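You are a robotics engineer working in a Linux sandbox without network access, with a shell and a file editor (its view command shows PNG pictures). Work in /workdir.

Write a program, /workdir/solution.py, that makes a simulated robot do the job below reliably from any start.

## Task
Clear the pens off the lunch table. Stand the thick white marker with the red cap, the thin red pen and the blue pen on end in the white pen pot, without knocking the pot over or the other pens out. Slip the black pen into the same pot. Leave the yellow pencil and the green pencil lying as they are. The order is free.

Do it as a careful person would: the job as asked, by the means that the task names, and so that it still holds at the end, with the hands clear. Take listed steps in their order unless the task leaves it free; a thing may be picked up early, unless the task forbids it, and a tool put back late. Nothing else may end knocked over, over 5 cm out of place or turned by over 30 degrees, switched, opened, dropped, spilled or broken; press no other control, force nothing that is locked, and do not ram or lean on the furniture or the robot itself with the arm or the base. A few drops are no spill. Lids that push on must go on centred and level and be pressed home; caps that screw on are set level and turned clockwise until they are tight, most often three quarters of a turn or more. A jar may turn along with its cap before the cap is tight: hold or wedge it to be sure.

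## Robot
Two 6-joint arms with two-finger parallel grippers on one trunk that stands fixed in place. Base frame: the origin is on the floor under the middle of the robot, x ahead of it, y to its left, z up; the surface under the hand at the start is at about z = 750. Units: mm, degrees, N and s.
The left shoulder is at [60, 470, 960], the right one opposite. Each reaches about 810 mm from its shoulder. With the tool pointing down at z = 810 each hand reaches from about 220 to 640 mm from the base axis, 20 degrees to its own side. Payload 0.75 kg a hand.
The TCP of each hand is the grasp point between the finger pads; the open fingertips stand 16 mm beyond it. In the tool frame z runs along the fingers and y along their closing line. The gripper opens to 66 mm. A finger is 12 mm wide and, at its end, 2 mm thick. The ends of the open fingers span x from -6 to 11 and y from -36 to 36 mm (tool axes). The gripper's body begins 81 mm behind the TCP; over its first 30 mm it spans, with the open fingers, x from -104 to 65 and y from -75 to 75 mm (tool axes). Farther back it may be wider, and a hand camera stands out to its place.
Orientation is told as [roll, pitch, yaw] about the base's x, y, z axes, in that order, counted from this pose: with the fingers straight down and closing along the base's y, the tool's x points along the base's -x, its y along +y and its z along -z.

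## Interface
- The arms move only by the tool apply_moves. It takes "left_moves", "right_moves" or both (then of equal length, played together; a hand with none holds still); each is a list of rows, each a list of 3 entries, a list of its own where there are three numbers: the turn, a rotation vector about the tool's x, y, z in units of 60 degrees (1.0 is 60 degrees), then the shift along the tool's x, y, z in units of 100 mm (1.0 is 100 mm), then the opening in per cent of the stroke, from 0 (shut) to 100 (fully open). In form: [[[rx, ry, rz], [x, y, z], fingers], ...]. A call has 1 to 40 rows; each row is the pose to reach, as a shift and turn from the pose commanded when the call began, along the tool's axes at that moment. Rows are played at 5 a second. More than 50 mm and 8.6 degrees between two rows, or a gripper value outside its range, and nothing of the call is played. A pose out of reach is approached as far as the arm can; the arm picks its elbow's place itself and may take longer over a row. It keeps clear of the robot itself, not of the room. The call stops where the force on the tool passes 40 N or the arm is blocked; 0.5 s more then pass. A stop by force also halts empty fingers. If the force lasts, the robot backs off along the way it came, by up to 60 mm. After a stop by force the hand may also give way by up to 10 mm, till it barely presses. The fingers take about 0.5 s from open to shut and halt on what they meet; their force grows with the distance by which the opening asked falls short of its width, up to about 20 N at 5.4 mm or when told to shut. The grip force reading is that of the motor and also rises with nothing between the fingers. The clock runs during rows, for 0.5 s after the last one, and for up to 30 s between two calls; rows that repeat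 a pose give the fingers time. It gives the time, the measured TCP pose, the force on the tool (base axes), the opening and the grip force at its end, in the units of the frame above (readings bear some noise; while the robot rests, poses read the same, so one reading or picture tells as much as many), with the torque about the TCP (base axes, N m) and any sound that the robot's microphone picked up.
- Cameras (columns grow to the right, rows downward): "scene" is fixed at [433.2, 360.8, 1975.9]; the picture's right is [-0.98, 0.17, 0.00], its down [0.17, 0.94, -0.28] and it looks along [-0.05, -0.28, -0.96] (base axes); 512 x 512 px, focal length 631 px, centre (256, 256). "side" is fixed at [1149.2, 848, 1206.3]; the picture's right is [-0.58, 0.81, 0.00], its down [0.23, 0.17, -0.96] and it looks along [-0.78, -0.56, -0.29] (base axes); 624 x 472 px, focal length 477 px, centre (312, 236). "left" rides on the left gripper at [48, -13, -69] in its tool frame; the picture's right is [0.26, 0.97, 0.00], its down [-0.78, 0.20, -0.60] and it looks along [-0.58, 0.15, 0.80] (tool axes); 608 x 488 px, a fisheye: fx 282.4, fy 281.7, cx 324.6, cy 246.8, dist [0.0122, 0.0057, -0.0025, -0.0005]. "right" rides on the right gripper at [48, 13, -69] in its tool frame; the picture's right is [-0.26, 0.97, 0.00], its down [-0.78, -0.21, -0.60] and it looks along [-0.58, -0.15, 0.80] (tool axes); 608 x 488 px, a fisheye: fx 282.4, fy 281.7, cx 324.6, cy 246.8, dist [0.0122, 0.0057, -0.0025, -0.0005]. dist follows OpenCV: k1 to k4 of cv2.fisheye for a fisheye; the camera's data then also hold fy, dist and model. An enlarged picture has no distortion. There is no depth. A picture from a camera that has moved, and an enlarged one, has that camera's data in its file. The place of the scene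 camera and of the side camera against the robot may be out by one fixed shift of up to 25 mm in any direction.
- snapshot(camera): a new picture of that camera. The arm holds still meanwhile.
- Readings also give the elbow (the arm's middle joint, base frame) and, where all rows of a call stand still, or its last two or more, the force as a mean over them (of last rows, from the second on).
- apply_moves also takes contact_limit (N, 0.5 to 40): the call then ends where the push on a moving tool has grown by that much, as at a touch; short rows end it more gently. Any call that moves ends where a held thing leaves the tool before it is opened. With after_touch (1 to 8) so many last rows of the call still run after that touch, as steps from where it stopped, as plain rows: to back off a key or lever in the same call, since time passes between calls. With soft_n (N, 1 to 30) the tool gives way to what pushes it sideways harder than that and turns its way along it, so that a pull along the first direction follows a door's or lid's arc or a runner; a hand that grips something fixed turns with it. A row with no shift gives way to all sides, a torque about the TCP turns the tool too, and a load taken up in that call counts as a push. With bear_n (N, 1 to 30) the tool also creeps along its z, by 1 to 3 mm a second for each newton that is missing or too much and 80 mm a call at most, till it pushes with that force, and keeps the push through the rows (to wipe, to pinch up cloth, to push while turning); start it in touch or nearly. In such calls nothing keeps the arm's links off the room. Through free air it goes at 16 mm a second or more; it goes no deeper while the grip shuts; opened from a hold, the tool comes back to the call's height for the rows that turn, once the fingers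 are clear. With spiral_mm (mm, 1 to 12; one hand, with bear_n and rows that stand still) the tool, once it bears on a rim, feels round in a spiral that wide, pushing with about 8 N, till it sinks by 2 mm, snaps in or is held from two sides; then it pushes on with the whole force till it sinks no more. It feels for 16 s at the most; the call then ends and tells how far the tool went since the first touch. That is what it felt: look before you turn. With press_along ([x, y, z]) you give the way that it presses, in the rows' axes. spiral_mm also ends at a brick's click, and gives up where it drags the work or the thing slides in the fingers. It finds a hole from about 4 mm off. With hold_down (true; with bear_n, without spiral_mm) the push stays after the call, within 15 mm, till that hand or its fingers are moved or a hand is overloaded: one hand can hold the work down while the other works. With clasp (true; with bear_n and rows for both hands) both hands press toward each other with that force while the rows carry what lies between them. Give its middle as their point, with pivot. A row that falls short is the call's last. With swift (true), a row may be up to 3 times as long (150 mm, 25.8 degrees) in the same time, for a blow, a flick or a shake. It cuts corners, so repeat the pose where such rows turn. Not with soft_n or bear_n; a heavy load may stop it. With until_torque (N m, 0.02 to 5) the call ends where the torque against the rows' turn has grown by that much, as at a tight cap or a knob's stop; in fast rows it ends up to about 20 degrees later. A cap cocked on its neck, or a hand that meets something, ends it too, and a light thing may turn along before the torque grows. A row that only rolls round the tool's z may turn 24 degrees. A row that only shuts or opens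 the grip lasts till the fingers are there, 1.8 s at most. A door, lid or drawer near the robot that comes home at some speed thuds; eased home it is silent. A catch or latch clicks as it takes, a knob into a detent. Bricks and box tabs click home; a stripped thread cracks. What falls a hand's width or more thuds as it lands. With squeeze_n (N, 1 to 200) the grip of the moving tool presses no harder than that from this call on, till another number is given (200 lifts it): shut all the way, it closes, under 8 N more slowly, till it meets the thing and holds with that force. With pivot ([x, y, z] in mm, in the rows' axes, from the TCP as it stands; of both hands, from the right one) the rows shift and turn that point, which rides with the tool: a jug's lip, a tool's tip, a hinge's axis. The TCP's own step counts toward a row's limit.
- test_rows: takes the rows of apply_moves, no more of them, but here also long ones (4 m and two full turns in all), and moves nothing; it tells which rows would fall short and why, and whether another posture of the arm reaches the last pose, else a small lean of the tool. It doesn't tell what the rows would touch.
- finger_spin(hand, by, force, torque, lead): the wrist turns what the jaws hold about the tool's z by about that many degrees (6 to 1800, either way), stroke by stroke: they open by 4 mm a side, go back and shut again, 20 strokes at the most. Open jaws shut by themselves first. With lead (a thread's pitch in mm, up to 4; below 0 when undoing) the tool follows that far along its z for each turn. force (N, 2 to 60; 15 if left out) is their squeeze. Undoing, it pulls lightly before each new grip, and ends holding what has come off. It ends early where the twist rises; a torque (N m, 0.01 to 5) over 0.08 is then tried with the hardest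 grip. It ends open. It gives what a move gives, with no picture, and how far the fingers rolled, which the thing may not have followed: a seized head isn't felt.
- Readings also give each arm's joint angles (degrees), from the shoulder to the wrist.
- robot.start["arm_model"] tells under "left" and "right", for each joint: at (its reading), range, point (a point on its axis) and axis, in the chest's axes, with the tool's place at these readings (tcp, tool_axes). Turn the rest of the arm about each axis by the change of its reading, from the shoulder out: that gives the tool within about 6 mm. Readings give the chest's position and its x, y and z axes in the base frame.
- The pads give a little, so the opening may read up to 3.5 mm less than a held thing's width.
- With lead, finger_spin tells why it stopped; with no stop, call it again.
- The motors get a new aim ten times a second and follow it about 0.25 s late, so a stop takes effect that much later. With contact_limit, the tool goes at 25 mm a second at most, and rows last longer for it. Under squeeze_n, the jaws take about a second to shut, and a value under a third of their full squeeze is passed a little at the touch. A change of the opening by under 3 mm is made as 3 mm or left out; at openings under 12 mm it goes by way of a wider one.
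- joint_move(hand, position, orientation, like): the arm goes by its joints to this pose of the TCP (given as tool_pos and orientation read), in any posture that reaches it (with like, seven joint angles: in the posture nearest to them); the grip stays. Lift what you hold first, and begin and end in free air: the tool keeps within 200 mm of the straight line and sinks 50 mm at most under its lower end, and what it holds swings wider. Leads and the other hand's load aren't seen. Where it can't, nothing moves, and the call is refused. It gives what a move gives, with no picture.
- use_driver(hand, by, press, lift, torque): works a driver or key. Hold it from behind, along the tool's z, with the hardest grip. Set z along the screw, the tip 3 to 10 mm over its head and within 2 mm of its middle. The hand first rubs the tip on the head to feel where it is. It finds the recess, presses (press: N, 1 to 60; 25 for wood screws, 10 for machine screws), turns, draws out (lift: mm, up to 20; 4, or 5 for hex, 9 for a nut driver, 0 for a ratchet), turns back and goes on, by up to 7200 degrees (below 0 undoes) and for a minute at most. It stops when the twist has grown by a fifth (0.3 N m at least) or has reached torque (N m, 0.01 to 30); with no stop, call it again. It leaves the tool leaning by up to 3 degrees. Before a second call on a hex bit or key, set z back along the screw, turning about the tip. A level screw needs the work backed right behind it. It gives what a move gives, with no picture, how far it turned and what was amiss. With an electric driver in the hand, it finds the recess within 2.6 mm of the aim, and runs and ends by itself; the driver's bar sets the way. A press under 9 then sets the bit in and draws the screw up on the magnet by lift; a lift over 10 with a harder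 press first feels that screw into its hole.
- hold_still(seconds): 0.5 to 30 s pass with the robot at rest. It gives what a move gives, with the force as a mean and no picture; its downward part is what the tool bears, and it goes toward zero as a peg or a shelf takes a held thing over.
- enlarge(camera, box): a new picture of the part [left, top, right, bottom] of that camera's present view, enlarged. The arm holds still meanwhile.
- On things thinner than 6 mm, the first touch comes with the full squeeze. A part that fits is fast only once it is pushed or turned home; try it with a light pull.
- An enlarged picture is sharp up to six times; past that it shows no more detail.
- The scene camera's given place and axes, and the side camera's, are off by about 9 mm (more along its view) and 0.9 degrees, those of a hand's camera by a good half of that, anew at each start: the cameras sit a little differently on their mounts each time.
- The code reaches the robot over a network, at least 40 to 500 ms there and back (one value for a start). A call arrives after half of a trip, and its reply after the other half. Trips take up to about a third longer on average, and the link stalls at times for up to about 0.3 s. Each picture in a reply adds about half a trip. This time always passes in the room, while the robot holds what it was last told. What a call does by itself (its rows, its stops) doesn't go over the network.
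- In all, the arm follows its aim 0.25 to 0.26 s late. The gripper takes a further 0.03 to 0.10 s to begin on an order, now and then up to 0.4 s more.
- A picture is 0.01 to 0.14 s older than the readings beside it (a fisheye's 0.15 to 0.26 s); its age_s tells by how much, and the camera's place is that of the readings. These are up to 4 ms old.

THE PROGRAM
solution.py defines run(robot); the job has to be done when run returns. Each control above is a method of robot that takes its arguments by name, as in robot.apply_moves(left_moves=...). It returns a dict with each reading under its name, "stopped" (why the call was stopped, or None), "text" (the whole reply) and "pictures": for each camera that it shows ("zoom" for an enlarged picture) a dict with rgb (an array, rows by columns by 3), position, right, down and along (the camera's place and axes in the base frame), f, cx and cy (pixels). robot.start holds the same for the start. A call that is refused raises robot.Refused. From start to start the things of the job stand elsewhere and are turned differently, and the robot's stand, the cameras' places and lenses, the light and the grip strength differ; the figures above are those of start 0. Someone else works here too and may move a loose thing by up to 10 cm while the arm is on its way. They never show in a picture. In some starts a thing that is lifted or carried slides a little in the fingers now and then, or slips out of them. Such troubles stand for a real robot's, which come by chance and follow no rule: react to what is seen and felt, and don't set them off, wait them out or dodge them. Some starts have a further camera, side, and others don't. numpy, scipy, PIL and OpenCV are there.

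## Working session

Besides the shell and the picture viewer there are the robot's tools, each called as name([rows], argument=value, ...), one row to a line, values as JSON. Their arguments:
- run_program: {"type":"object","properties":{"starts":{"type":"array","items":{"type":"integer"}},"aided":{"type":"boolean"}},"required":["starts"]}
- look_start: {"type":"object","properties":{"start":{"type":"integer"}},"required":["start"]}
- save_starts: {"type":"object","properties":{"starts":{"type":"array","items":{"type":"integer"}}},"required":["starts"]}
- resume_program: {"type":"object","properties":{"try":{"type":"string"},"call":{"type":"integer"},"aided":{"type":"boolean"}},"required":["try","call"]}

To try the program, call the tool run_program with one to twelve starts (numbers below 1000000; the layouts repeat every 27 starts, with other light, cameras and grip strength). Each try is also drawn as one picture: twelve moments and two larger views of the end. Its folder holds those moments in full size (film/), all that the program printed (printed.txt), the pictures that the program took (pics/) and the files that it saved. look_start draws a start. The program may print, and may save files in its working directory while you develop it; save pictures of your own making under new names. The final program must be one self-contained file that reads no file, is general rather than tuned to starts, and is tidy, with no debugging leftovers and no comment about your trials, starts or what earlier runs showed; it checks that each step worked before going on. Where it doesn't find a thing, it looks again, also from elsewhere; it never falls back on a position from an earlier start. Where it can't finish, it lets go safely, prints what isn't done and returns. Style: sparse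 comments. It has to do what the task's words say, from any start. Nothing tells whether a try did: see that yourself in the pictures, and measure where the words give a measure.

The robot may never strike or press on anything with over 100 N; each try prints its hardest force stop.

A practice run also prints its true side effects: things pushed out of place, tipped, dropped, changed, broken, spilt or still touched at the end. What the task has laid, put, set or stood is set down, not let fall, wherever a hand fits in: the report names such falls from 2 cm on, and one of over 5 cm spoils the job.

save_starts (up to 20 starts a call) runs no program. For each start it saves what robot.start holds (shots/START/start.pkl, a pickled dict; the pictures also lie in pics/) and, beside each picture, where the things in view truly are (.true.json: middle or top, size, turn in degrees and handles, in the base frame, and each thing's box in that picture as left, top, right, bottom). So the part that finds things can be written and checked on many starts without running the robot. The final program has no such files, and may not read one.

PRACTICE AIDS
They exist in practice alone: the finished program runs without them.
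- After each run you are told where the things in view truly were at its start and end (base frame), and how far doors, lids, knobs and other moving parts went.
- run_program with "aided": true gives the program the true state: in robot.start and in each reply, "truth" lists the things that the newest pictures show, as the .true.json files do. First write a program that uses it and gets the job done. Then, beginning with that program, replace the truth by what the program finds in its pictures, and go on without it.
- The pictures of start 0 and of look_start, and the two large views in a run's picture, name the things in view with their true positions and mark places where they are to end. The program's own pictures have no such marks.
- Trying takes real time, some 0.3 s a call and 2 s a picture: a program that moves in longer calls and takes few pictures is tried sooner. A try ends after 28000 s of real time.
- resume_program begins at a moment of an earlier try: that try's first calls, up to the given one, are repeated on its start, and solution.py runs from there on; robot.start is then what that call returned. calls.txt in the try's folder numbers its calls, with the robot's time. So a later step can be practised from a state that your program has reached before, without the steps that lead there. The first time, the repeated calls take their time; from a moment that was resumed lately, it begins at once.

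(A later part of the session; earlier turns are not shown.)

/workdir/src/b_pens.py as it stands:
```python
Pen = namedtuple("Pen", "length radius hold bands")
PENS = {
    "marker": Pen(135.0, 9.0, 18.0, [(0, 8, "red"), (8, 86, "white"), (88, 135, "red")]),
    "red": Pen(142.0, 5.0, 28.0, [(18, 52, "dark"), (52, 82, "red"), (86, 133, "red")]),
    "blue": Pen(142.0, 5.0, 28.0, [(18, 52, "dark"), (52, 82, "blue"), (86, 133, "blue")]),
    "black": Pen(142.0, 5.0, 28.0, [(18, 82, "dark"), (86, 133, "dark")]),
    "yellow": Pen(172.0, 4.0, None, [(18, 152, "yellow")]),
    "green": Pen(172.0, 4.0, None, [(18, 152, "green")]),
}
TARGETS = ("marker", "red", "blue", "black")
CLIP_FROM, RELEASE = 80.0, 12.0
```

```bash
cd /workdir && cat src/d_plan.py
```

```text
Style = namedtuple("Style", "end spot tilt roll skew")
Grasp = namedtuple("Grasp", "cost arm p r grip style")
Insertion = namedtuple("Insertion", "cost r foot drop")
HOVER, READY, LEAN = 120.0, 65.0, 12.0
ROLLS, SKEWS = (0, -8, 8, -15, 15, -22, 22), (0, -14, 14, -28, 28)


def grasp_pose(name, rod, style):
    """Pose and grip that take a lying pen at a spot, with the fingertips on the table.

    The hand leans by tilt toward one end and by roll to a side; with a skew, the pen turns as the fingers shut.
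    """
    pen, axis = PENS[name], unit(rod[1] - rod[0])
    spot = rod[0] + style.spot * axis
    axis = rot("z", style.skew) @ axis
    way = -axis if style.end else axis
    r = rot("z", bearing(way)) @ rot("x", style.roll) @ rot("y", -style.tilt) @ DOWN
    tilt, roll = np.radians(np.abs([style.tilt, style.roll]))
    depth = (pen.radius * (1 - np.sin(roll)) / np.cos(roll) - FINGER_HALF * np.sin(tilt)) / np.cos(tilt)
    p = spot - (FINGER_END - depth) * r[:, 2]
    held = (spot + np.outer([-style.spot, pen.length - style.spot], axis) - p) @ r
    return p, r, Grip(name, held, held[1 - style.end], r.T @ way)


def opening_for(name, style):
    return 2 * PENS[name].radius + 25 + abs(style.skew) / 2


def upright(down, azimuth, lean):
    """Tool axes that point a held pen down, its top leaning away from the hand."""
    tilt = np.degrees(np.arctan2(down[2], -down[0]))
    return rot("z", azimuth) @ rot("y", tilt + lean - 90) @ rot("z", 180) @ DOWN


def gap_between(a, b):
    return (norm(a[:, None, :3] - b[:, :3]) - a[:, None, 3] - b[:, 3]).min()


class World:
    """What is known about the table, in the base frame, and the plans that follow from it."""

    def __init__(self):
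        self.pot = None
        self.lying = {}
        self.potted = {}
        self.room = None

    def move_by(self, shift):
        room = self.room
        self.pot, self.room = self.pot + shift, lambda points: room(points - shift)
        self.lying = {name: rod + shift for name, rod in self.lying.items()}
        self.potted = {name: rod + shift for name, rod in self.potted.items()}

    def distance_to_things(self, p, skip=None):
        gaps = [box_distance(p[:, 0] - SHELF[0], np.abs(p[:, 1]) - SHELF[1], p[:, 2] - SHELF[2]) - 10]
        if self.pot is not None:
            gaps.append(box_distance(norm(p[:, :2] - self.pot[:2]) - POT_R, p[:, 2] - POT_RIM))
        gaps += [rod_distance(p, rod) - PENS[name].radius
                 for name, rod in {**self.lying, **self.potted}.items() if name != skip]
        return np.min(gaps, axis=0)

    def clearance(self, spheres, skip=None):
        """The least gap to anything; with a pen to skip, the fingertips may reach the table."""
        height = spheres[:, 2] - TABLE
        if skip:
            height[:8] = np.inf
        return (np.minimum(height, self.distance_to_things(spheres[:, :3], skip)) - spheres[:, 3]).min()

    def route(self, arm, goal):
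        """Postures that lead to a goal in free air, coming down on it from above."""
        obstacle = arm.partner.body(arm.partner.q)

        def gap(q):
            spheres = arm.body(q)
            return min(self.clearance(spheres), gap_between(spheres, obstacle) - 15)

        def raised(q, degrees):
            return np.maximum(q - [0, degrees, 0, 0, 0, 0], Q_MIN + 4)

        routes = []
        for detour, up, down in product(([], [arm.rest]), (0, 10, 25), (5, 15, 30)):
            stops = [raised(arm.q, up)] + detour + [raised(goal, down)]
            legs = [along(np.array(leg), int(np.abs(leg[1] - leg[0]).max() / 4) + 2) for leg in zip(stops, stops[1:])]
            routes.append((min(gap(q) for leg in legs for q in leg), stops[up == 0:] + [goal]))
            if routes[-1][0] > 50:
                break
        least, stops = max(routes, key=lambda route: route[0])
        if least < 20:
            raise Trouble(f"no free way for the {arm.name} arm")
        return stops

    def grasps(self, arm, name, rod, styles):
        """Feasible grasps of a lying pen, best first; the search ends once no later style can be better."""
        def awkwardness(style):
            cost = abs(style.tilt - 20) / 10 + (style.roll / 7) ** 2 + abs(style.skew) / 9
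            return cost + 9 * (style.spot > CLIP_FROM)

        found = []
        for style in sorted((Style(*style) for style in styles), key=awkwardness):
            if len(found) > 20 and awkwardness(style) > found[10].cost:
                break
            p, r, grip = grasp_pose(name, rod, style)
            postures = list(takewhile(lambda q: q is not None, (arm.solve(p + h * UP, r) for h in (0, 40, HOVER))))
            if len(postures) < 3:
                continue
            gap = min(self.clearance(arm.body(q, opening_for(name, style)), name) for q in postures[:2])
            if style.skew:
                turned = along(p + grip.rod @ r.T, 8)
                gap = min(gap, self.distance_to_things(turned, name).min() - 15)
            if gap > 10:
                cost = awkwardness(style) + max(0, 30 - gap) / 4 + max(0, 50 - postures[0][2]) / 6
                found = sorted(found + [Grasp(cost, arm, p, r, grip, style)], key=lambda g: g.cost)
        return found

    def end_grasps(self, arm, name, rod):
        """Grasps near an end, from which the pen can go straight into the pot."""
        ends = [(0, PENS[name].hold), (1, PENS[name].length - PENS[name].hold)]
        styles = [(*end, *rest) for end in ends for rest in product((20, 10, 28, 0, 36), ROLLS, SKEWS)]
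        found, fits = self.grasps(arm, name, rod, styles), {}
        for g in found:
            if g.style.tilt not in fits:
                fits[g.style.tilt] = bool(self.approaches(arm, g.grip))
        return [g for g in found if fits[g.style.tilt]]

    def shifting_grasps(self, arm, name, rod):
        styles = product((0, 1), (60, 30, 112), (20, 10, 30, 0, 38, 45, -10, -20), ROLLS, SKEWS)
        return self.grasps(arm, name, rod, styles)

    def approaches(self, arm, grip):
        """Tool axes, with a cost, in which the arm can lower a held pen into the pot."""
        found = []
        outward = bearing(self.pot - arm.shoulder)
        for swing, lean in product((-95, -80, -65, -50, -35, -22, 22, 35, 50, 65, 80, 95), (LEAN, 5)):
            r = upright(grip.down, outward + swing, lean)
            offset = r @ grip.foot - 20 * heading(outward)
            postures = [arm.solve(self.pot + (z - TABLE) * UP - offset, r)
                        for z in (POT_FLOOR - 5, POT_RIM, POT_RIM + READY + 10)]
            if any(q is None for q in postures):
                continue
            spheres = arm.body(postures[0], 20)
            shelf = box_distance(spheres[:, 0] - SHELF[0] - 40, spheres[:, 2] - SHELF[2]) - spheres[:, 3]
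            if shelf.min() > 15:
                found.append((max(0, 40 - min(q[4] for q in postures)) / 8 + abs(swing) / 40 + (LEAN - lean) / 3, r))
        return found

    def insertion(self, grip, approaches):
        """The line into the pot that keeps farthest from its wall and from the pens in it.

        Its foot counts from the pot's base; drop is how far short of the floor the fingers would meet another pen.
        """
        radius, best = PENS[grip.name].radius, None
        grid = np.array(list(product(np.arange(-24, 25, 3.0), repeat=2)))
        hand = hand_spheres(2 * radius + RELEASE)[:22]
        drops = np.arange(0, 36, 5.0)
        for cost, r in approaches:
            down = r @ grip.down
            entry = self.pot + np.c_[grid, np.full(len(grid), POT_RIM - TABLE)]
            foot = entry + down * (POT_RIM - POT_FLOOR) / -down[2]
            line = along(np.stack([entry - down * 45, foot], axis=1), 15)
            entry_gap = POT_INNER - radius - norm(grid)
            foot_gap = POT_INNER - radius - norm(foot[:, :2] - self.pot[:2])
            costs = cost + (np.maximum(0, 30 - entry_gap) / 8) ** 2 + (np.maximum(0, 15 - foot_gap) / 5) ** 2
            fingers = foot[:, None, None] + (hand[:, :3] - grip.foot) @ r.T - drops[:, None, None] * down
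            weight = np.interp(line[..., 2], [POT_FLOOR, POT_RIM], [0.4, 1])
            finger_gap = np.full(fingers.shape[:2], np.inf)
            for name, rod in self.potted.items():
                gap = rod_distance(line, rod) - radius - PENS[name].radius
                costs += (weight * (np.maximum(0, 12 - gap) / 4) ** 2).max(axis=1)
                gap = rod_distance(fingers, rod) - hand[:, 3] - PENS[name].radius
                finger_gap = np.minimum(finger_gap, gap.min(axis=-1))
            costs = costs[:, None] + (np.maximum(0, 8 - finger_gap) / 2) ** 2 + drops / 3
            k, j = np.unravel_index(costs.argmin(), costs.shape)
            if best is None or costs[k, j] < best.cost:
                best = Insertion(costs[k, j], r, foot[k] - self.pot, drops[j])
        return best

    def relay(self, grasp, arms):
        """The pose that lays a pen down in a free place, turned so that an arm can take it by its end."""
        name, carrier = grasp.grip.name, grasp.arm
        pen = PENS[name]
        handy = Style(0, pen.hold, 20, 0, 0)
        takers = [arm for arm in arms if self.approaches(arm, grasp_pose(name, self.lying[name], handy)[2])]
        options = []
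        for x, y, taker, swing in product(range(300, 621, 25), range(-250, 251, 25), takers, (0, -35, 35, -70, 70)):
            middle = np.array([x, y, TABLE + pen.radius])
            rod = middle + np.outer([-0.5, 0.5], heading(bearing(middle - taker.shoulder) + swing)) * pen.length
            points = along(rod, 5)
            room, pot = self.room(points).min(), norm(points[:, :2] - self.pot[:2]).min()
            if room > 35 and pot > 110:
                reach = max(norm(middle - taker.shoulder) - 580, norm(middle - carrier.shoulder) - 540, 0)
                cost = max(0, 70 - room) / 10 + max(0, 170 - pot) / 20 + abs(swing) / 50 + reach / 30
                options.append((cost + norm(middle - grasp.p) / 300, len(options), taker, rod))
        for _, _, taker, rod in sorted(options)[:400]:
            laid = self.grasps(carrier, name, rod, [grasp.style._replace(roll=0, skew=0)])
            if laid and any(g.cost < 2.5 for g in self.grasps(taker, name, rod, [handy])):
                return laid[0]
        return None

    def plan(self, name, arms):
        """A grasp for a lying pen and, if it first has to be shifted, the pose to lay it down in."""
        rod = self.lying[name]
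        direct = min((g for arm in arms for g in self.end_grasps(arm, name, rod)), key=lambda g: g.cost, default=None)
        if direct is None or direct.cost > 5:
            shifts = sorted((g for arm in arms for g in self.shifting_grasps(arm, name, rod)), key=lambda g: g.cost)
            for grasp in shifts[:6]:
                if direct is None or grasp.cost + 3 < direct.cost:
                    laid = self.relay(grasp, arms)
                    if laid:
                        return grasp, laid
        return direct, None

    def viewpoints(self, arm):
        """Two postures from which the arm's camera sees the pot from different sides, with the table behind it."""
        found, obstacle, target = [], arm.partner.body(arm.partner.q), self.pot + 110 * UP
        for swing in range(-60, 61, 15):
            azimuth = bearing(target - arm.shoulder) + swing
            behind = self.pot + np.outer([100, 160, 220, 280], heading(azimuth))
            for distance, steep in ((340, 45), (380, 40), (430, 36), (500, 32)):
                r = rot("z", azimuth) @ rot("y", steep - 72) @ DOWN
                eye = target - distance * rot("z", azimuth) @ rot("y", steep)[:, 0]
                q = arm.solve(eye - r @ arm.mount[0], r)
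                sight = np.c_[along(np.array([eye, 0.8 * target + 0.2 * eye]), 10), np.zeros(10)]
                if q is not None and gap_between(arm.body(q), obstacle) > 60 and gap_between(sight, obstacle) > 30:
                    found.append((np.sum(self.room(behind) < 1) / 2 + distance / 100, azimuth, q))
                    break
        if not found:
            raise Trouble(f"the {arm.name} arm has no view of the pot")
        pair = min(product(found, found), key=lambda p: p[0][0] + 1.2 * p[1][0] - min(abs(p[0][1] - p[1][1]), 60) / 10)
        return [q for _, _, q in pair]
```

```bash
cd /workdir && cat src/e_view.py src/f_see.py
```

```text
def ramp(x, low, high):
    return np.clip((x - low) / (high - low), 0, 1)


def sample(image, pixels):
    """Values of a picture at an array of pixel places; zero outside."""
    flat = pixels.reshape(-1, 2).astype(np.float32)
    padded = np.vstack([flat, np.zeros((-len(flat) % 1024, 2), np.float32)]).reshape(-1, 1024, 2)
    return cv2.remap(image, padded, None, cv2.INTER_LINEAR).ravel()[:len(flat)].reshape(pixels.shape[:-1])


def colour_maps(rgb):
    """How well each pixel fits each colour, judged against the cream of the table top."""
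    rgb = cv2.GaussianBlur(rgb.astype(np.float32), (0, 0), 0.8) + 1
    pixels = rgb[::4, ::4].reshape(-1, 3)
    pixels = pixels[pixels[:, 1] > 0.7 * np.percentile(pixels[:, 1], 93)]
    blueness = pixels[:, 2] / pixels[:, 0]
    table = np.median(pixels[blueness <= np.percentile(blueness, 75)], axis=0)
    r, g, b = np.moveaxis(rgb / table * np.float32(CREAM), 2, 0)
    top = np.maximum(np.maximum(r, g), b)
    maps = {"red": ramp((r - np.maximum(g, b)) / (r + 0.1), 0.17, 0.37),
            "blue": ramp((b - r) / (b + 0.1), 0.15, 0.35),
            "green": ramp((g - np.maximum(r, b)) / (g + 0.1), 0.12, 0.3),
            "yellow": ramp((np.minimum(r, g) - b) / (g + 0.1), 0.36, 0.55)}
    plain = 1 - np.max(list(maps.values()), axis=0)
    maps["dark"] = plain * ramp(top, 0.48, 0.28)
    maps["white"] = plain * ramp(top, 0.35, 0.55) * ramp(b / r, 0.79, 0.93)
    maps["table"] = plain * ramp(top, 0.6, 0.75) * ramp(b / r, 0.92, 0.85)
    maps["seen"] = np.ones_like(top)
    return maps


class View:
    """Colour maps of an undistorted picture, with the place of its camera."""

    def __init__(self, maps, position, axes, f, centre):
        self.maps, self.position, self.axes, self.f, self.centre = maps, position, axes, f, centre

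    def project(self, points):
        v = (points - self.position) @ self.axes.T
        return self.centre + self.f * v[..., :2] / np.maximum(v[..., 2:], 1)

    def at(self, colour, points):
        return sample(self.maps[colour], self.project(points))


def view_of(picture):
    return View(colour_maps(picture["rgb"]), np.array(picture["position"], float), camera_axes(picture),
                picture["f"], np.array([picture["cx"], picture["cy"]]) - 0.5)


def look(robot, camera, position, axes, points):
    """An enlarged view that takes in the given points as far as the camera sees them."""
    model = robot.start["pictures"][camera]
    v = (points - position) @ axes.T
    off_axis = np.maximum(norm(v[:, :2]), 1e-6)
    angle = np.arctan2(off_axis, v[:, 2])
    spread = np.minimum(angle, 0.85) if "dist" in model else np.tan(np.minimum(angle, 1.2))
    pixels = [model["cx"], model["cy"]] + model["f"] * v[:, :2] * (spread / off_axis)[:, None]
    size = np.array(model["rgb"].shape[1::-1])
    side = int(np.clip(np.ptp(pixels, axis=0).max(), 70, min(*size, 380)))
    corner = np.clip((pixels.min(axis=0) + pixels.max(axis=0) - side) / 2, 0, size - side).astype(int)
    reply = robot.enlarge(camera=camera, box=[*corner.tolist(), *(corner + side).tolist()])
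    return view_of(reply["pictures"]["zoom"])


def around(points, margin):
    return (np.reshape(points, (-1, 1, 3)) + margin * np.vstack([np.eye(3), -np.eye(3)])).reshape(-1, 3)


def pen_template(pen):
    """For each colour, rows of (place along the pen, offset across it, weight): for it on the pen, against it around."""
    rows = defaultdict(list)
    for start, end, colour in pen.bands:
        places = np.linspace(start + 1.5, end - 1.5, int((end - start) / 9) + 2)
        weight = (end - start + 12) / len(places) * (0.3 if colour == "white" else 1)
        for s in places:
            rows[colour] += [(s, t * pen.radius, weight / 3) for t in (-0.65, 0, 0.65)]
            rows[colour] += [(s, t * (pen.radius + 2.5), -0.4 * weight) for t in (-1, 1)]
        for s in (start - 2, end + 2, start - 9, end + 9):
            if not any(a <= s <= b and c == colour for a, b, c in pen.bands):
                rows[colour] += [(s, t * pen.radius, -weight / 5) for t in (-0.6, 0.6)]
    rows = {colour: np.array(r) for colour, r in rows.items()}
    total = sum(np.maximum(r[:, 2], 0).sum() for r in rows.values())
    return {colour: r / [1, 1, total] for colour, r in rows.items()}


TEMPLATES = {name: pen_template(pen) for name, pen in PENS.items()}


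def pen_score(view, name, rods):
    """From 0 to 1, how well each rod fits the look of a pen, as far as it lies in the view."""
    axis = unit(rods[:, 1] - rods[:, 0])[:, None]
    across = unit(np.cross(axis, rods.mean(axis=1, keepdims=True) - view.position))
    score = seen = 0
    for colour, rows in TEMPLATES[name].items():
        pixels = view.project(rods[:, :1] + rows[:, :1] * axis + rows[:, 1:2] * across)
        score = score + sample(view.maps[colour], pixels) @ rows[:, 2]
        seen = seen + sample(view.maps["seen"], pixels) @ np.maximum(rows[:, 2], 0)
    return score / np.maximum(seen, 0.5)


def pot_score(view, rods):
    """How well each rod, from the middle of the base to that of the rim, fits the pot's white floor and rim."""
    axis = unit(rods[:, 1] - rods[:, 0])[:, None]
    sight = unit(rods.mean(axis=1, keepdims=True) - view.position)
    across = unit(np.cross(axis, sight + [1e-3, 0, 0]))
    circle = heading(np.arange(0, 360, 10.0))
    radial = circle[:, :1] * across + circle[:, 1:2] * np.cross(axis, across)
    outward = unit(np.cross(np.cross(radial, axis), sight))
    outward *= np.sign(np.sum(outward * radial, axis=-1, keepdims=True))
    rim, base = rods[:, 1:] - 2 * axis + 38.5 * radial, rods[:, :1] + 3 * axis + 39 * radial

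    def white(points):
        return view.at("white", points)

    ridge = white(rim) - (white(rim + 4.5 * outward) + white(rim - 4.5 * outward)) / 2
    edge = (white(base - 1.5 * outward) + white(base - 10 * radial)) / 2 - white(base + 4 * outward)
    return ridge.mean(axis=1) + 0.6 * edge.mean(axis=1)


def with_length(rods, length):
    half = unit(rods[..., 1, :] - rods[..., 0, :]) * length / 2
    middle = rods.mean(axis=-2)
    return np.stack([middle - half, middle + half], axis=-2)


def best_rod(score, rods, freedom=(1, 1, 1), rounds=14):
    """The rod with the highest score, bred from the best of the given ones, and that score."""
    random, length = np.random.default_rng(0), norm(rods[0, 1] - rods[0, 0])
    scores = np.concatenate([score(rods[k:k + 4000]) for k in range(0, len(rods), 4000)])
    for noise in np.geomspace(3, 0.3, rounds):
        best = np.argsort(-scores)[:24]
        a, b, c = rods[best][random.integers(len(best), size=(3, 240))]
        moves = noise * (random.normal(size=(240, 2, 3)) + random.normal(size=(240, 1, 3))) * freedom
        young = with_length(a + 0.5 * (b - c) * (np.arange(240) % 2)[:, None, None] + moves, length)
        rods, scores = np.concatenate([rods[best], young]), np.concatenate([scores[best], score(young)])
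    return rods[scores.argmax()], scores.max()


def scatter(rod, shift, swing, count):
    """Copies of a rod, shifted and swung at random by about so many millimetres along each axis."""
    random = np.random.default_rng(0)
    size = random.uniform(0.2, 1, (count, 1, 1))
    moves = random.normal(size=(count, 1, 3)) * shift + random.normal(size=(count, 1, 3)) * swing * [[-1], [1]]
    return with_length(rod + size * moves, norm(rod[1] - rod[0]))


def doubt(distance, usual):
    """What it costs a fit to lie so far from where it was expected."""
    return 0.03 * np.log1p((distance / usual) ** 2)


def slant(rods, rod):
    return np.degrees(norm(unit(rods[:, 1] - rods[:, 0]) - unit(rod[1] - rod[0])))


def plan_view(views):
    """The views merged into one from straight above, at a pixel a millimetre."""
    y, x = np.mgrid[AREA[0][1]:AREA[1][1], AREA[0][0]:AREA[1][0]]
    points = np.stack([x, y, np.full(x.shape, TABLE + 5)], axis=-1)
    maps, total = defaultdict(float), 1e-6
    for view in views:
        pixels = view.project(points)
        weight = np.maximum(np.minimum(pixels, np.subtract(view.maps["seen"].shape[::-1], 1) - pixels).min(axis=-1), 0)
        for colour, image in view.maps.items():
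            maps[colour] += weight * sample(image, pixels)
        total += weight
    maps = {colour: (image / total).astype(np.float32) for colour, image in maps.items()}
    return View(maps, np.array([0, 0, TABLE + 5 + 1e6]), np.diag([1.0, 1.0, -1.0]), 1e6, -np.array(AREA[0]))


def spots(image, least, spacing):
    """Places on the table, from a plan view's map, where it passes a value."""
    rows, columns = np.nonzero(image[::spacing, ::spacing] > least)
    return np.c_[spacing * columns + AREA[0][0], spacing * rows + AREA[0][1], np.full(len(rows), TABLE)]


def thin_parts(image):
    return cv2.morphologyEx(image, cv2.MORPH_TOPHAT, cv2.getStructuringElement(cv2.MORPH_ELLIPSE, (27, 27)))


def search_pen(plan, name, pot):
    pen = PENS[name]
    start, end, colour = pen.bands[-1]
    places = spots(cv2.blur(thin_parts(plan.maps[colour]), (5, 5)) * plan.maps["top"], 0.6, 5) + pen.radius * UP
    if not len(places):
        return None
    ends = np.array([0, pen.length]) - (start + end) / 2
    ways = ends[:, None] * heading(np.arange(0, 360, 6.0))[:, None]
    rods = (places[::len(places) // 700 + 1, None, None] + ways).reshape(-1, 2, 3)

    def score(rods):
        in_pot = norm(along(rods, 9) - pot).min(axis=1) < POT_R
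        return pen_score(plan, name, rods) * plan.at("top", rods.mean(axis=1)) - in_pot

    rod, value = best_rod(score, rods, (1, 1, 0))
    turned = with_length(rod[::-1] + np.arange(-14, 15)[:, None, None] * unit(rod[1] - rod[0]), pen.length)
    rod, value = max((rod, value), best_rod(score, turned, (1, 1, 0)), key=lambda fit: fit[1])
    NOTE.append(value)
    return rod if value > 0.58 else None


def search_pot(plan, views):
    places = spots(cv2.blur(plan.maps["white"], (41, 41)), 0.12, 4)
    if not len(places):
        return None
    rods = places[:, None] + np.outer([0, POT_RIM - TABLE], UP)

    def score(rods):
        return np.max([pot_score(view, rods) for view in views], axis=0) - doubt(slant(rods, np.outer([0, 1], UP)), 1.5)

    rod, value = best_rod(score, rods, (1, 1, 0))
    NOTE.append(value)
    return np.array([*rod[0, :2], TABLE]) if value > 0.2 else None


def read_table(views):
    """The pot's base, the lying pens and pencils, and a function that tells the room on the bare table."""
    plan = plan_view(views)
    pot = search_pot(plan, views)
    bare = (cv2.blur(plan.maps["table"], (3, 3)) > 0.5).astype(np.uint8)
    outlines = cv2.findContours(bare, cv2.RETR_EXTERNAL, cv2.CHAIN_APPROX_SIMPLE)[0]
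    if pot is None or not outlines:
        return None
    hull = cv2.convexHull(max(outlines, key=cv2.contourArea))
    plan.maps["top"] = cv2.fillConvexPoly(np.zeros(bare.shape, np.float32), hull, 1)
    plan.maps["room"] = cv2.distanceTransform(np.pad(bare, 1), cv2.DIST_L2, 5)[1:-1, 1:-1].copy()
    lying = {name: search_pen(plan, name, pot) for name in PENS}
    return pot, {name: rod for name, rod in lying.items() if rod is not None}, lambda points: plan.at("room", points)


def align_with_pot(view, pot, reach=25):
    """Moves a view's camera so that it sees the pot upright in its place; returns where it saw it before."""
    expected = pot + np.outer([0, POT_RIM - TABLE], UP)
    sight = unit(pot - view.position)

    def score(rods):
        offset = rods[:, 0] - pot
        cost = doubt(offset @ sight, 15) + doubt(norm(offset), 40) + doubt(slant(rods, expected), 4)
        return pot_score(view, rods) - cost

    rod, value = best_rod(score, scatter(expected, np.array([1.5, 1.5, 0.3]) * reach, 2, 12000), rounds=20)
    NOTE.append(value)
    if value < 0.12:
        return None
    turn = Rotation.from_rotvec(np.cross(unit(rod[1] - rod[0]), UP)).as_matrix()
    view.position, view.axes = pot + turn @ (view.position - rod[0]), view.axes @ turn.T
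    return rod[0]


def find_lying(view, name, rod, reach):
    """A lying pen near where it is expected, as the view's camera has it."""
    def score(rods):
        offset = (rods - rod).mean(axis=1)
        cost = doubt(offset[:, 2], 8) + doubt(rods[:, 1, 2] - rods[:, 0, 2], 10) + doubt(norm(offset), reach)
        return pen_score(view, name, rods) - cost

    found, value = best_rod(score, scatter(rod, np.array([reach, reach, 6]) * 0.6, np.array([6, 6, 3]), 12000))
    NOTE.append(value)
    return found if value > 0.4 else None


def find_held(views, name, rod, tcp, usual=12):
    def score(rods):
        cost = doubt(rod_offset(rods, rod, tcp), usual) + doubt(slant(rods, rod), 5)
        return np.mean([pen_score(view, name, rods) for view in views], axis=0) - cost

    found, value = best_rod(score, scatter(rod, 2 * usual, 12, 16000), rounds=20)
    NOTE.append(value)
    return found if value > 0.15 else None


def rod_offset(rods, rod, point):
    """How far the part of a rod that is nearest to a point has moved in each of the other rods."""
    t = (point - rod[0]) @ (rod[1] - rod[0]) / norm(rod[1] - rod[0]) ** 2
    return norm((rods - rod)[:, 0] * (1 - t) + (rods - rod)[:, 1] * t)


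def find_potted(views, name, pot):
    """A pen that stands in the pot, either way up."""
    pen, random = PENS[name], np.random.default_rng(0)
    free = POT_INNER - pen.radius + 3
    foot, entry = pot + free * random.uniform(0, 1, (2, 10000, 1)) ** 0.3 * heading(random.uniform(0, 360, (2, 10000)))
    foot, entry = foot + (POT_FLOOR - TABLE) * UP, entry + (POT_RIM - TABLE) * UP
    rods = np.stack([foot + pen.length * unit(entry - foot), foot], axis=1)

    def score(rods):
        low, high = np.take_along_axis(rods, np.argsort(rods[:, :, 2:], axis=1), axis=1).transpose(1, 0, 2)
        entry = low + (high - low) * (POT_RIM - low[:, 2:]) / np.maximum(high[:, 2:] - low[:, 2:], 1)
        outside = np.maximum(norm((low - pot)[:, :2]) - free - 4, 0) + np.maximum(norm((entry - pot)[:, :2]) - free, 0)
        cost = 2 * doubt(low[:, 2] - POT_FLOOR + 1, 4) + outside / 20
        return np.mean([pen_score(view, name, rods) for view in views], axis=0) - cost

    found, value = best_rod(score, np.concatenate([rods, rods[:, ::-1]]))
    NOTE.append(value)
    return found if value > 0.15 else None


NOTE = []
```

```bash
cd /workdir && cat src/g_job.py; cat dev/rec.py dev/data.py dev/fake.py
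```

```text
class Job:
    def __init__(self, robot):
        self.robot = robot
        self.arms = [Arm(robot, "left"), Arm(robot, "right")]
        self.arms[0].partner, self.arms[1].partner = self.arms[::-1]
        self.world = World()
        scene = robot.start["pictures"]["scene"]
        self.scene = np.array(scene["position"], float), camera_axes(scene)
        self.scene_shift = np.zeros(3)
        self.failures = dict.fromkeys(TARGETS, 0)

    def travel(self, arm, goal):
        if goal is None:
            raise Trouble(f"the {arm.name} arm cannot reach")
        for stop in self.world.route(arm, goal):
            start, pieces = arm.q, int(np.abs(stop - arm.q).max() / 70) + 1
            for k in range(1, pieces + 1):
                arm.swing(start + (stop - start) * k / pieces)

    def park(self, arm):
        if np.abs(arm.q - arm.rest).max() > 6:
            self.travel(arm, arm.rest)

    def scene_view(self, points):
        view = look(self.robot, "scene", self.scene[0] + self.scene_shift, self.scene[1], points)
        view.position = view.position + self.scene_shift
        return view

    def hand_view(self, arm, points):
        arm.finish(self.robot.hold_still(seconds=0.5))
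        return look(self.robot, arm.name, arm.p + arm.r @ arm.mount[0], arm.mount[1] @ arm.r.T, points)

    def pot_outline(self, margin):
        return around(self.world.pot + np.outer([40, 170], UP), margin)

    def pot_view(self, observer, posture=None):
        """A view of the pot, brought to agree with the pot's place."""
        if posture is not None:
            self.travel(observer, posture)
        view = self.hand_view(observer, self.pot_outline(110))
        if not align_with_pot(view, self.world.pot):
            raise Trouble("the pot is not where it was seen")
        return view

    def survey(self):
        world = self.world
        for arm in sorted(self.arms, key=lambda a: abs(a.p[1])):
            self.park(arm)
        tiles = [self.scene_view(around([x, y, TABLE], 200)[[0, 1, 3, 4]]) for x in (360, 640) for y in (-270, 50, 370)]
        world.pot, world.lying, world.room = read_table(tiles)
        if world.pot is None:
            raise Trouble("the pot was not seen")
        self.top_view = self.scene_view(around(world.pot + 80 * UP, 110))
        align_with_pot(self.top_view, world.pot)
        world.potted = {n: find_potted([self.top_view], n, world.pot) for n in TARGETS if n not in world.lying}

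    def pick(self, grasp):
        arm, name, style, world = grasp.arm, grasp.grip.name, grasp.style, self.world
        seen = rod = world.lying[name]
        arm.set_fingers(STROKE)
        self.travel(arm, arm.solve(grasp.p + HOVER * UP, grasp.r))
        for height, reach in ((55, 70), (22, 25), (8, 14)):
            rod = find_lying(self.hand_view(arm, around(rod, reach + 10)), name, rod, reach)
            if rod is None:
                raise Trouble(f"the {name} pen is not where it was seen")
            p, r, grip = grasp_pose(name, rod, style)
            if arm.solve(p, r) is None:
                self.scene_shift += (rod - seen).mean(axis=0)
                raise Trouble(f"the {name} pen lies out of reach of this grasp")
            arm.move(p + height * UP, r, opening=STROKE if height > 30 else opening_for(name, style))
        arm.touch_down(28)
        arm.set_fingers(2 * PENS[name].radius + 8, squeeze_n=10)
        if style.roll:
            arm.touch_down(28)
        arm.set_fingers(0, squeeze_n=10 if style.spot > CLIP_FROM else 20)
        if abs(arm.width - 2 * PENS[name].radius) > 4:
            raise Trouble(f"the grip missed the {name} pen")
        arm.grip = grip
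        shift = (rod - seen).mean(axis=0)
        self.scene_shift += shift
        world.move_by(shift)
        del world.lying[name]
        arm.move(p + HOVER * UP, step=15)
        arm.check_grip()

    def lay(self, laid):
        arm = laid.arm
        self.travel(arm, arm.solve(laid.p + HOVER * UP, laid.r))
        arm.move(laid.p + 10 * UP)
        arm.check_grip()
        arm.touch_down(32)
        arm.let_go(opening_for(laid.grip.name, laid.style))
        arm.move(laid.p + HOVER * UP)

    def measure_grip(self, arm, views):
        """Corrects where the held pen is taken to be, from views of it beside the pot."""
        name = arm.grip.name
        rod = find_held(views, name, arm.p + arm.grip.rod @ arm.r.T, arm.p)
        if rod is None:
            raise Trouble(f"the {name} pen was not seen in the hand")
        held = (rod - arm.p) @ arm.r
        low = rod[:, 2].argmin()
        arm.grip = Grip(name, held, held[low], unit(held[low] - held[1 - low]))

    def insert(self, arm):
        world, observer, name = self.world, arm.partner, arm.grip.name
        approaches = world.approaches(arm, arm.grip)
        if not approaches:
            raise Trouble(f"the {arm.name} arm cannot reach the pot")
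        plan = world.insertion(arm.grip, approaches)
        ready = world.pot + (POT_RIM - TABLE + READY) * UP - plan.r @ arm.grip.foot
        self.travel(arm, arm.solve(ready, plan.r))
        arm.check_grip()
        views = [self.pot_view(observer, posture) for posture in world.viewpoints(observer)]
        world.potted = {n: find_potted(views, n, world.pot) for n in world.potted}
        self.measure_grip(arm, views)
        plan = world.insertion(arm.grip, [(0, plan.r)])
        down = plan.r @ arm.grip.down

        def lower(height, step):
            foot = world.pot + plan.foot + down * (height - POT_FLOOR) / down[2]
            arm.move(foot - plan.r @ arm.grip.foot, step=step)
            arm.check_grip()

        lower(POT_RIM + 52, 15)
        lower(POT_RIM + 15, 8)
        self.measure_grip(arm, [self.pot_view(observer)])
        for height in np.linspace(POT_RIM, POT_FLOOR + plan.drop + 10, 7):
            lower(height, 7)
            if arm.lag() > 5:
                break
        self.measure_grip(arm, [self.pot_view(observer)])
        foot = arm.p + arm.r @ arm.grip.foot
        if arm.lag() < 5:
            arm.move(arm.aim_p + down * np.clip(foot[2] - POT_FLOOR - plan.drop - 1, 0, 20), step=4)
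        else:
            arm.move(arm.aim_p + arm.lag() * UP)
        print(f"  cost {plan.cost:.1f} drop {plan.drop} lag {arm.lag():.1f} foot {(arm.p + arm.r @ arm.grip.foot - world.pot).round()}")
        arm.let_go(2 * PENS[name].radius + RELEASE)
        arm.move(arm.aim_p + 80 * UP, step=15)
        arm.move(arm.aim_p + 30 * UP - 40 * plan.r[:, 2])

    def clear_one(self):
        world = self.world

        def urgency(name):
            near_pot = rod_distance(world.pot, world.lying[name]) < 125
            return self.failures[name], not near_pot, name != "marker"

        for name in sorted((n for n in TARGETS if n in world.lying), key=urgency):
            grasp, laid = world.plan(name, self.arms)
            if grasp:
                self.failures[name] += 1
                print(name, grasp.arm.name, tuple(grasp.style), "relay" if laid else "direct")
                self.pick(grasp)
                self.failures[name] -= 1
                return self.lay(laid) if laid else self.insert(grasp.arm)
        raise Trouble("no pen can be reached")

    def recover(self):
        for arm in self.arms:
            arm.let_go(STROKE)
            if arm.p[2] < 950:
                arm.move(arm.p + 110 * UP)

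    def run(self):
        for _ in range(13):
            try:
                self.survey()
                if not any(name in self.world.lying for name in TARGETS):
                    for posture in self.world.viewpoints(self.arms[0]):
                        view = self.pot_view(self.arms[0], posture)
                    self.park(self.arms[0])
                    return
                self.clear_one()
            except Trouble as trouble:
                print("trouble:", trouble)
                self.recover()


def run(robot):
    Job(robot).run()
# ---- development only: recorder ----
import pickle
LOG, TRUTH, COUNT, CALL = [], {}, [0], [0]
_run = run


def note_truth(reply):
    things = reply.get("truth") or []
    pens = [t for t in things if t["name"] == "pen"]
    for t in things:
        if t["name"] in ("marker pen", "pen pot"):
            TRUTH[{"marker pen": "marker", "pen pot": "pot"}[t["name"]]] = t
    if "red" not in TRUTH:
        if len(pens) == 3:
            TRUTH.update(zip(("red", "black", "blue"), sorted(pens, key=lambda t: -t["centre"][1])))
        return
    from itertools import permutations
    best = min(permutations(("red", "black", "blue"), len(pens)),
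               key=lambda names: sum(min(norm(np.subtract(TRUTH[n]["centre"], t["centre"])), 1e4) ** .5 for n, t in zip(names, pens)))
    TRUTH.update(zip(best, pens))


def true_rod(name, prior=None):
    t, pen = TRUTH[name], PENS[name]
    span = t["foot_top_z"][1] - t["foot_top_z"][0]
    angles = np.radians(np.arange(0, 86))
    fat = 2 * pen.radius if name == "marker" else 5
    e = angles[np.abs(pen.length * np.sin(angles) + fat * np.cos(angles) - span).argmin()] if span > 2 * pen.radius + 3 else 0
    sign = -1 if name == "marker" else 1
    rods = [np.array(t["centre"]) + np.outer([.5, -.5], sign * heading(t["yaw"]) * np.cos(e) + s * np.sin(e) * UP) * pen.length for s in (1, -1)]
    if prior is None:
        return rods[0]
    return min(rods, key=lambda r: norm(r - prior).sum())


class Spy:
    def __init__(self, robot):
        self.robot, self.start, self.Refused = robot, robot.start, robot.Refused
        note_truth(robot.start)

    def __getattr__(self, method):
        def call(**arguments):
            reply = getattr(self.robot, method)(**arguments)
            CALL[0] += 1
            note_truth(reply)
            entry = dict(kind="call", n=CALL[0], method=method, truth=dict(TRUTH), arguments=arguments,
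                         reply={k: v for k, v in reply.items() if k not in ("pictures", "truth")})
            if reply.get("pictures"):
                COUNT[0] += 1
                entry["picture"] = COUNT[0]
                for p in reply["pictures"].values():
                    p["ordinal"] = COUNT[0]
            LOG.append(entry)
            return reply
        return call


_view_init = View.__init__


def _init(self, picture):
    _view_init(self, picture)
    self.ordinal = picture.get("ordinal")


View.__init__ = _init


def _plain(x):
    if isinstance(x, View):
        return dict(view=x.ordinal, position=x.position.copy(), axes=x.axes.copy())
    if isinstance(x, (list, tuple)):
        return [_plain(y) for y in x]
    return None if callable(x) else x


def _recorded(name):
    function = globals()[name]

    def call(*arguments):
        before = _plain(arguments)
        result = function(*arguments)
        LOG.append(dict(kind=name, n=CALL[0], arguments=before, result=_plain(result), truth=dict(TRUTH)))
        return result
    globals()[name] = call


def run(robot):
    for name in ("read_table", "align_with_pot", "find_lying", "find_held", "find_potted"):
        _recorded(name)
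    try:
        _run(Spy(robot))
    finally:
        pickle.dump(LOG, open("log.pkl", "wb"))
        print("calls", CALL[0], "pictures", COUNT[0], "t", [e["reply"]["t"] for e in LOG if "t" in e.get("reply", {})][-1:])


import sys,glob,json,pickle,os,types,time,numpy as np,cv2
np.set_printoptions(precision=1,suppress=True,linewidth=200)
G={}
def load():
    parts=['src/a_geom.py','src/b_pens.py','src/c_arm.py','src/d_plan.py','src/e_view.py']+sorted(glob.glob('src/f_*.py'))
    for p in parts: exec(compile(open(p).read(),p,'exec'),G)
    s=open('dev/rec.py').read();G['TRUTH']={};exec(s[s.index('def true_rod'):s.index('class Spy')],G)
    return types.SimpleNamespace(**G)
S=load()
class Run:
    def __init__(s,d):
        s.d=d;s.name=d.split('/')[-1];s.log=pickle.load(open(d+'/log.pkl','rb'))
        s.files=sorted(glob.glob(d+'/pics/*zoom.png'),key=lambda f:int(f.split('/')[-1].split('_')[0]))
        s.cam={e['picture']:e['arguments']['camera'] for e in s.log if 'picture' in e}
    def view(s,k,aligned=False):
        o=k['view'] if isinstance(k,dict) else k;f=s.files[o-1];p=json.load(open(f[:-4]+'.json'));p['rgb']=cv2.imread(f)[...,::-1].copy()
        v=S.view_of(p);v.rgb=p["rgb"];v.ordinal=o;v.camera=s.cam[o]
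        if isinstance(k,dict) and (aligned or v.camera=='scene'): v.position=k['position'].copy();v.axes=k['axes'].copy()
        return v
    def of(s,kind): return [e for e in s.log if e['kind']==kind]
def true_rod(e,name,prior=None):
    G['TRUTH']=e['truth'];return G['true_rod'](name,prior)
def true_pot(e): return np.array([*e['truth']['pot']['centre'][:2],750.])
def runs(*pats): return [Run(d) for p in pats for d in sorted(glob.glob('runs/'+p)) if os.path.exists(d+'/log.pkl')]
def sheet(ims,cols,size,out='dev/m0.png',labels=None):
    o=[]
    for i,im in enumerate(ims):
        if im.dtype!=np.uint8: im=np.clip(im*255,0,255).astype(np.uint8)
        if im.ndim==2: im=np.dstack([im]*3)
        k=size/max(im.shape[:2]);im=cv2.resize(im[...,::-1],None,fx=k,fy=k,interpolation=cv2.INTER_AREA);c=np.zeros((size,size,3),np.uint8);c[:im.shape[0],:im.shape[1]]=im[:size,:size]
        if labels: cv2.putText(c,str(labels[i]),(3,14),0,.45,(255,0,255),1)
        o.append(c)
    o+=[o[0]*0]*(-len(o)%cols);cv2.imwrite(out,np.vstack([np.hstack(o[i:i+cols]) for i in range(0,len(o),cols)]))
def draw_rod(im,v,rod,col=(0,255,0)):
    a,b=(v.project(rod)*16).astype(int).tolist();cv2.line(im,a,b,col,1,cv2.LINE_AA,4);cv2.circle(im,a,64,col,1,cv2.LINE_AA,4)
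def draw_pot(im,v,pot,col=(255,0,0)):
    for z in(0,98): cv2.polylines(im,[(v.project(pot+40*S.heading(np.arange(0,360,10))+[0,0,z])*16).astype(np.int32)],True,col,1,cv2.LINE_AA,4)
# ---- development only: perception from the truth ----
LAST = {}


def read_table(tiles):
    lying = {n: true_rod(n) for n in TARGETS if TRUTH[n]["foot_top_z"][1] < 790}
    return (np.array([*TRUTH["pot"]["centre"][:2], TABLE]) + SHIFT(), {n: r + SHIFT() for n, r in lying.items()},
            lambda p: np.minimum(np.min([rod_distance(p, r) for r in lying.values()] + [np.full(len(p), 500)], 0), np.minimum(p[:, 0] - 290, 420 - p[:, 1])))


def SHIFT():
    return np.zeros(3)


def align_with_pot(view, pot):
    return norm(pot[:2] - TRUTH["pot"]["centre"][:2]) < 40


def find_lying(view, name, rod, reach):
    found = true_rod(name)
    return found if norm((found - rod).mean(axis=0)) < reach else None


def find_held(views, name, rod, tcp):
    LAST[name] = true_rod(name, rod)
    return LAST[name]


def find_potted(views, name, pot):
    rod = true_rod(name)
    return rod if (rod[0, 2] > rod[1, 2]) == (LAST[name][0, 2] > LAST[name][1, 2]) else true_rod(name, np.c_[rod[:, :2], rod[::-1, 2]])
```

View /workdir/start0/pics/000_scene.png

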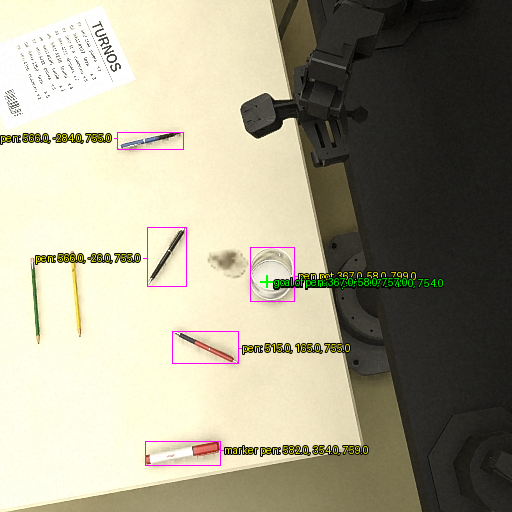

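```bash
cd /workdir && cat dev/t_pot.py dev/t_table.py dev/sub.py dev/calls.py; ls runs/009_start2 runs/009_start2/pics | head -70; cat runs/009_start2/printed.txt
```

```text
import sys;sys.path.insert(0,'dev');from data import *
ims=[];lab=[];T=[]
for r in runs(*sys.argv[1:]):
    out=[]
    for e in r.of('align_with_pot'):
        v=r.view(e['arguments'][0]);pot=np.array(e['arguments'][1]);S.NOTE.clear();a0=v.axes.copy();t=time.time();raw=S.align_with_pot(v,pot,25);T.append(time.time()-t)
        tilt=np.degrees(np.linalg.norm(cv2.Rodrigues(a0.T@v.axes)[0]))
        out.append(f"{v.camera[0]}{S.NOTE[0]:.2f}"+(f"({(raw-pot).round().astype(int).tolist()},{tilt:.0f})".replace(' ','') if raw is not None else '(FAIL)'))
        im=v.rgb.copy();draw_pot(im,v,pot);c=v.project(pot+[0,0,50]).astype(int);w=int(v.f*85/np.linalg.norm(pot-v.position));im=np.pad(im,((w,w),(w,w),(0,0)))[max(c[1],0):c[1]+2*w,max(c[0],0):c[0]+2*w]
        if im.size: ims.append((S.NOTE[0],im,f'{r.name[4:]} {v.ordinal} {S.NOTE[0]:.2f}'))
    print(r.name,' '.join(out[::2]))
ims.sort(key=lambda x:x[0]);print(len(ims),np.mean(T));pick=ims[:24]+ims[24::max(1,(len(ims)-24)//8)][:8]
sheet([i[1] for i in pick],8,235,labels=[i[2] for i in pick])
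import sys;sys.path.insert(0,'dev');from data import *
step=int(sys.argv[1])
for r in runs(*sys.argv[2:]):
    for e in r.of('read_table')[::step]:
        V=[r.view(k) for k in e['arguments'][0]];S.NOTE.clear();t=time.time();pot,ly,room=S.read_table(V);t=time.time()-t
        o=f"{r.name} {e['n']:3d} {t:.1f}s sc{np.round(S.NOTE,2).tolist()} "
        d=(pot-true_pot(e))[:2] if pot is not None else np.zeros(2);o+=f'pot{d}' if pot is not None else 'NOPOT'
        for n in S.TARGETS:
            lying=e['truth'][n]['foot_top_z'][1]<790
            if n in ly:
                x=(ly[n]-true_rod(e,n))[:,:2]-d;m=np.abs(x).max();o+=f" {n}:{m:.0f}"+('!!' if m>12 else '')+('' if lying else 'FALSE')
            elif lying: o+=f' {n}:MISSED'
        print(o,[n[0] for n in ly if n not in S.TARGETS])
def sub(f,*pairs):
    s=open(f).read()
    for a,b in pairs:
        assert s.count(a)==1,(f,a,s.count(a))
        s=s.replace(a,b)
    open(f,'w').write(s)
def between(f,a,b,new):
    s=open(f).read();i=s.index(a);j=s.index(b,i+1) if b else len(s)
    open(f,'w').write(s[:i]+new+s[j:])
import sys,pickle,numpy as np
L=pickle.load(open(sys.argv[1]+'/log.pkl','rb'));a,b=int(sys.argv[2]),int(sys.argv[3]);who=sys.argv[4:] 
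for e in L:
    if not a<=e['n']<=b: continue
    if e['kind']!='call': print('   ',e['kind'],np.round(e['result']).tolist() if isinstance(e['result'],np.ndarray) else (e['result'] if e['kind']!='read_table' else ''));continue
    r=e['reply'];A=e['arguments']
    h=A.get('hand') or ('left' if 'left_moves' in A else 'right' if 'right_moves' in A else None)
    T=' '.join(f"{n}{[int(x) for x in e['truth'][n]['centre']]}{[int(x) for x in e['truth'][n]['foot_top_z']]}y{e['truth'][n]['yaw']:.0f}" for n in who)
    if h: print(e['n'],r['t'],e['method'][:5],h[0],r[h+'_tool_pos'],'F',np.round(r[h+'_force']).astype(int).tolist(),'w',r[h+'_gripper_width'],'gf',r[h+'_gripper_force'],(r['stopped'] or '')[:60],T)
    elif e['method']=='enlarge': print(e['n'],'pic',A['camera'],T)
runs/009_start2:
calls.txt
film
film.png
log.pkl
pics
printed.txt
solution.py

runs/009_start2/pics:
000_left.json
000_left.png
000_right.json
000_right.png
000_scene.json
000_scene.png
000_side.json
000_side.png
007_zoom.json
007_zoom.png
008_zoom.json
008_zoom.png
009_zoom.json
009_zoom.png
010_zoom.json
010_zoom.png
011_zoom.json
011_zoom.png
012_zoom.json
012_zoom.png
013_zoom.json
013_zoom.png
022_zoom.json
022_zoom.png
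025_zoom.json
025_zoom.png
029_zoom.json
029_zoom.png
046_zoom.json
046_zoom.png
051_zoom.json
051_zoom.png
055_zoom.json
055_zoom.png
061_zoom.json
061_zoom.png
074_zoom.json
074_zoom.png
075_zoom.json
075_zoom.png
076_zoom.json
076_zoom.png
077_zoom.json
077_zoom.png
078_zoom.json
078_zoom.png
079_zoom.json
079_zoom.png
080_zoom.json
080_zoom.png
086_zoom.json
086_zoom.png
089_zoom.json
089_zoom.png
093_zoom.json
093_zoom.png
112_zoom.json
112_zoom.png
118_zoom.json
118_zoom.png
red left (0, 27.0, 0, 0) direct
marker left (0, 20.0, 20, 0) direct
blue right (0, 60, 20, 0) relay
blue left (0, 27.0, 20, 0) direct
black right (1, 60, 30, 28) relay
trouble: stopped in row 1 (right hand): the held thing left the tool; the commanded pose is now the measured one
black right (1, 60, 30, 28) relay
trouble: stopped in row 3 (right hand): the held thing left the tool; the commanded pose is now the measured one
black right (1, 112, 20, 28) relay
trouble: stopped in row 1 (right hand): the force on the tool passed its limit at 40 N (the readings are from after the stop); the commanded pose is now the measured one
black right (1, 112, 20, 28) relay
black left (0, 27.0, 20, 0) direct
calls 411 pictures 115 t [445.2]
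```

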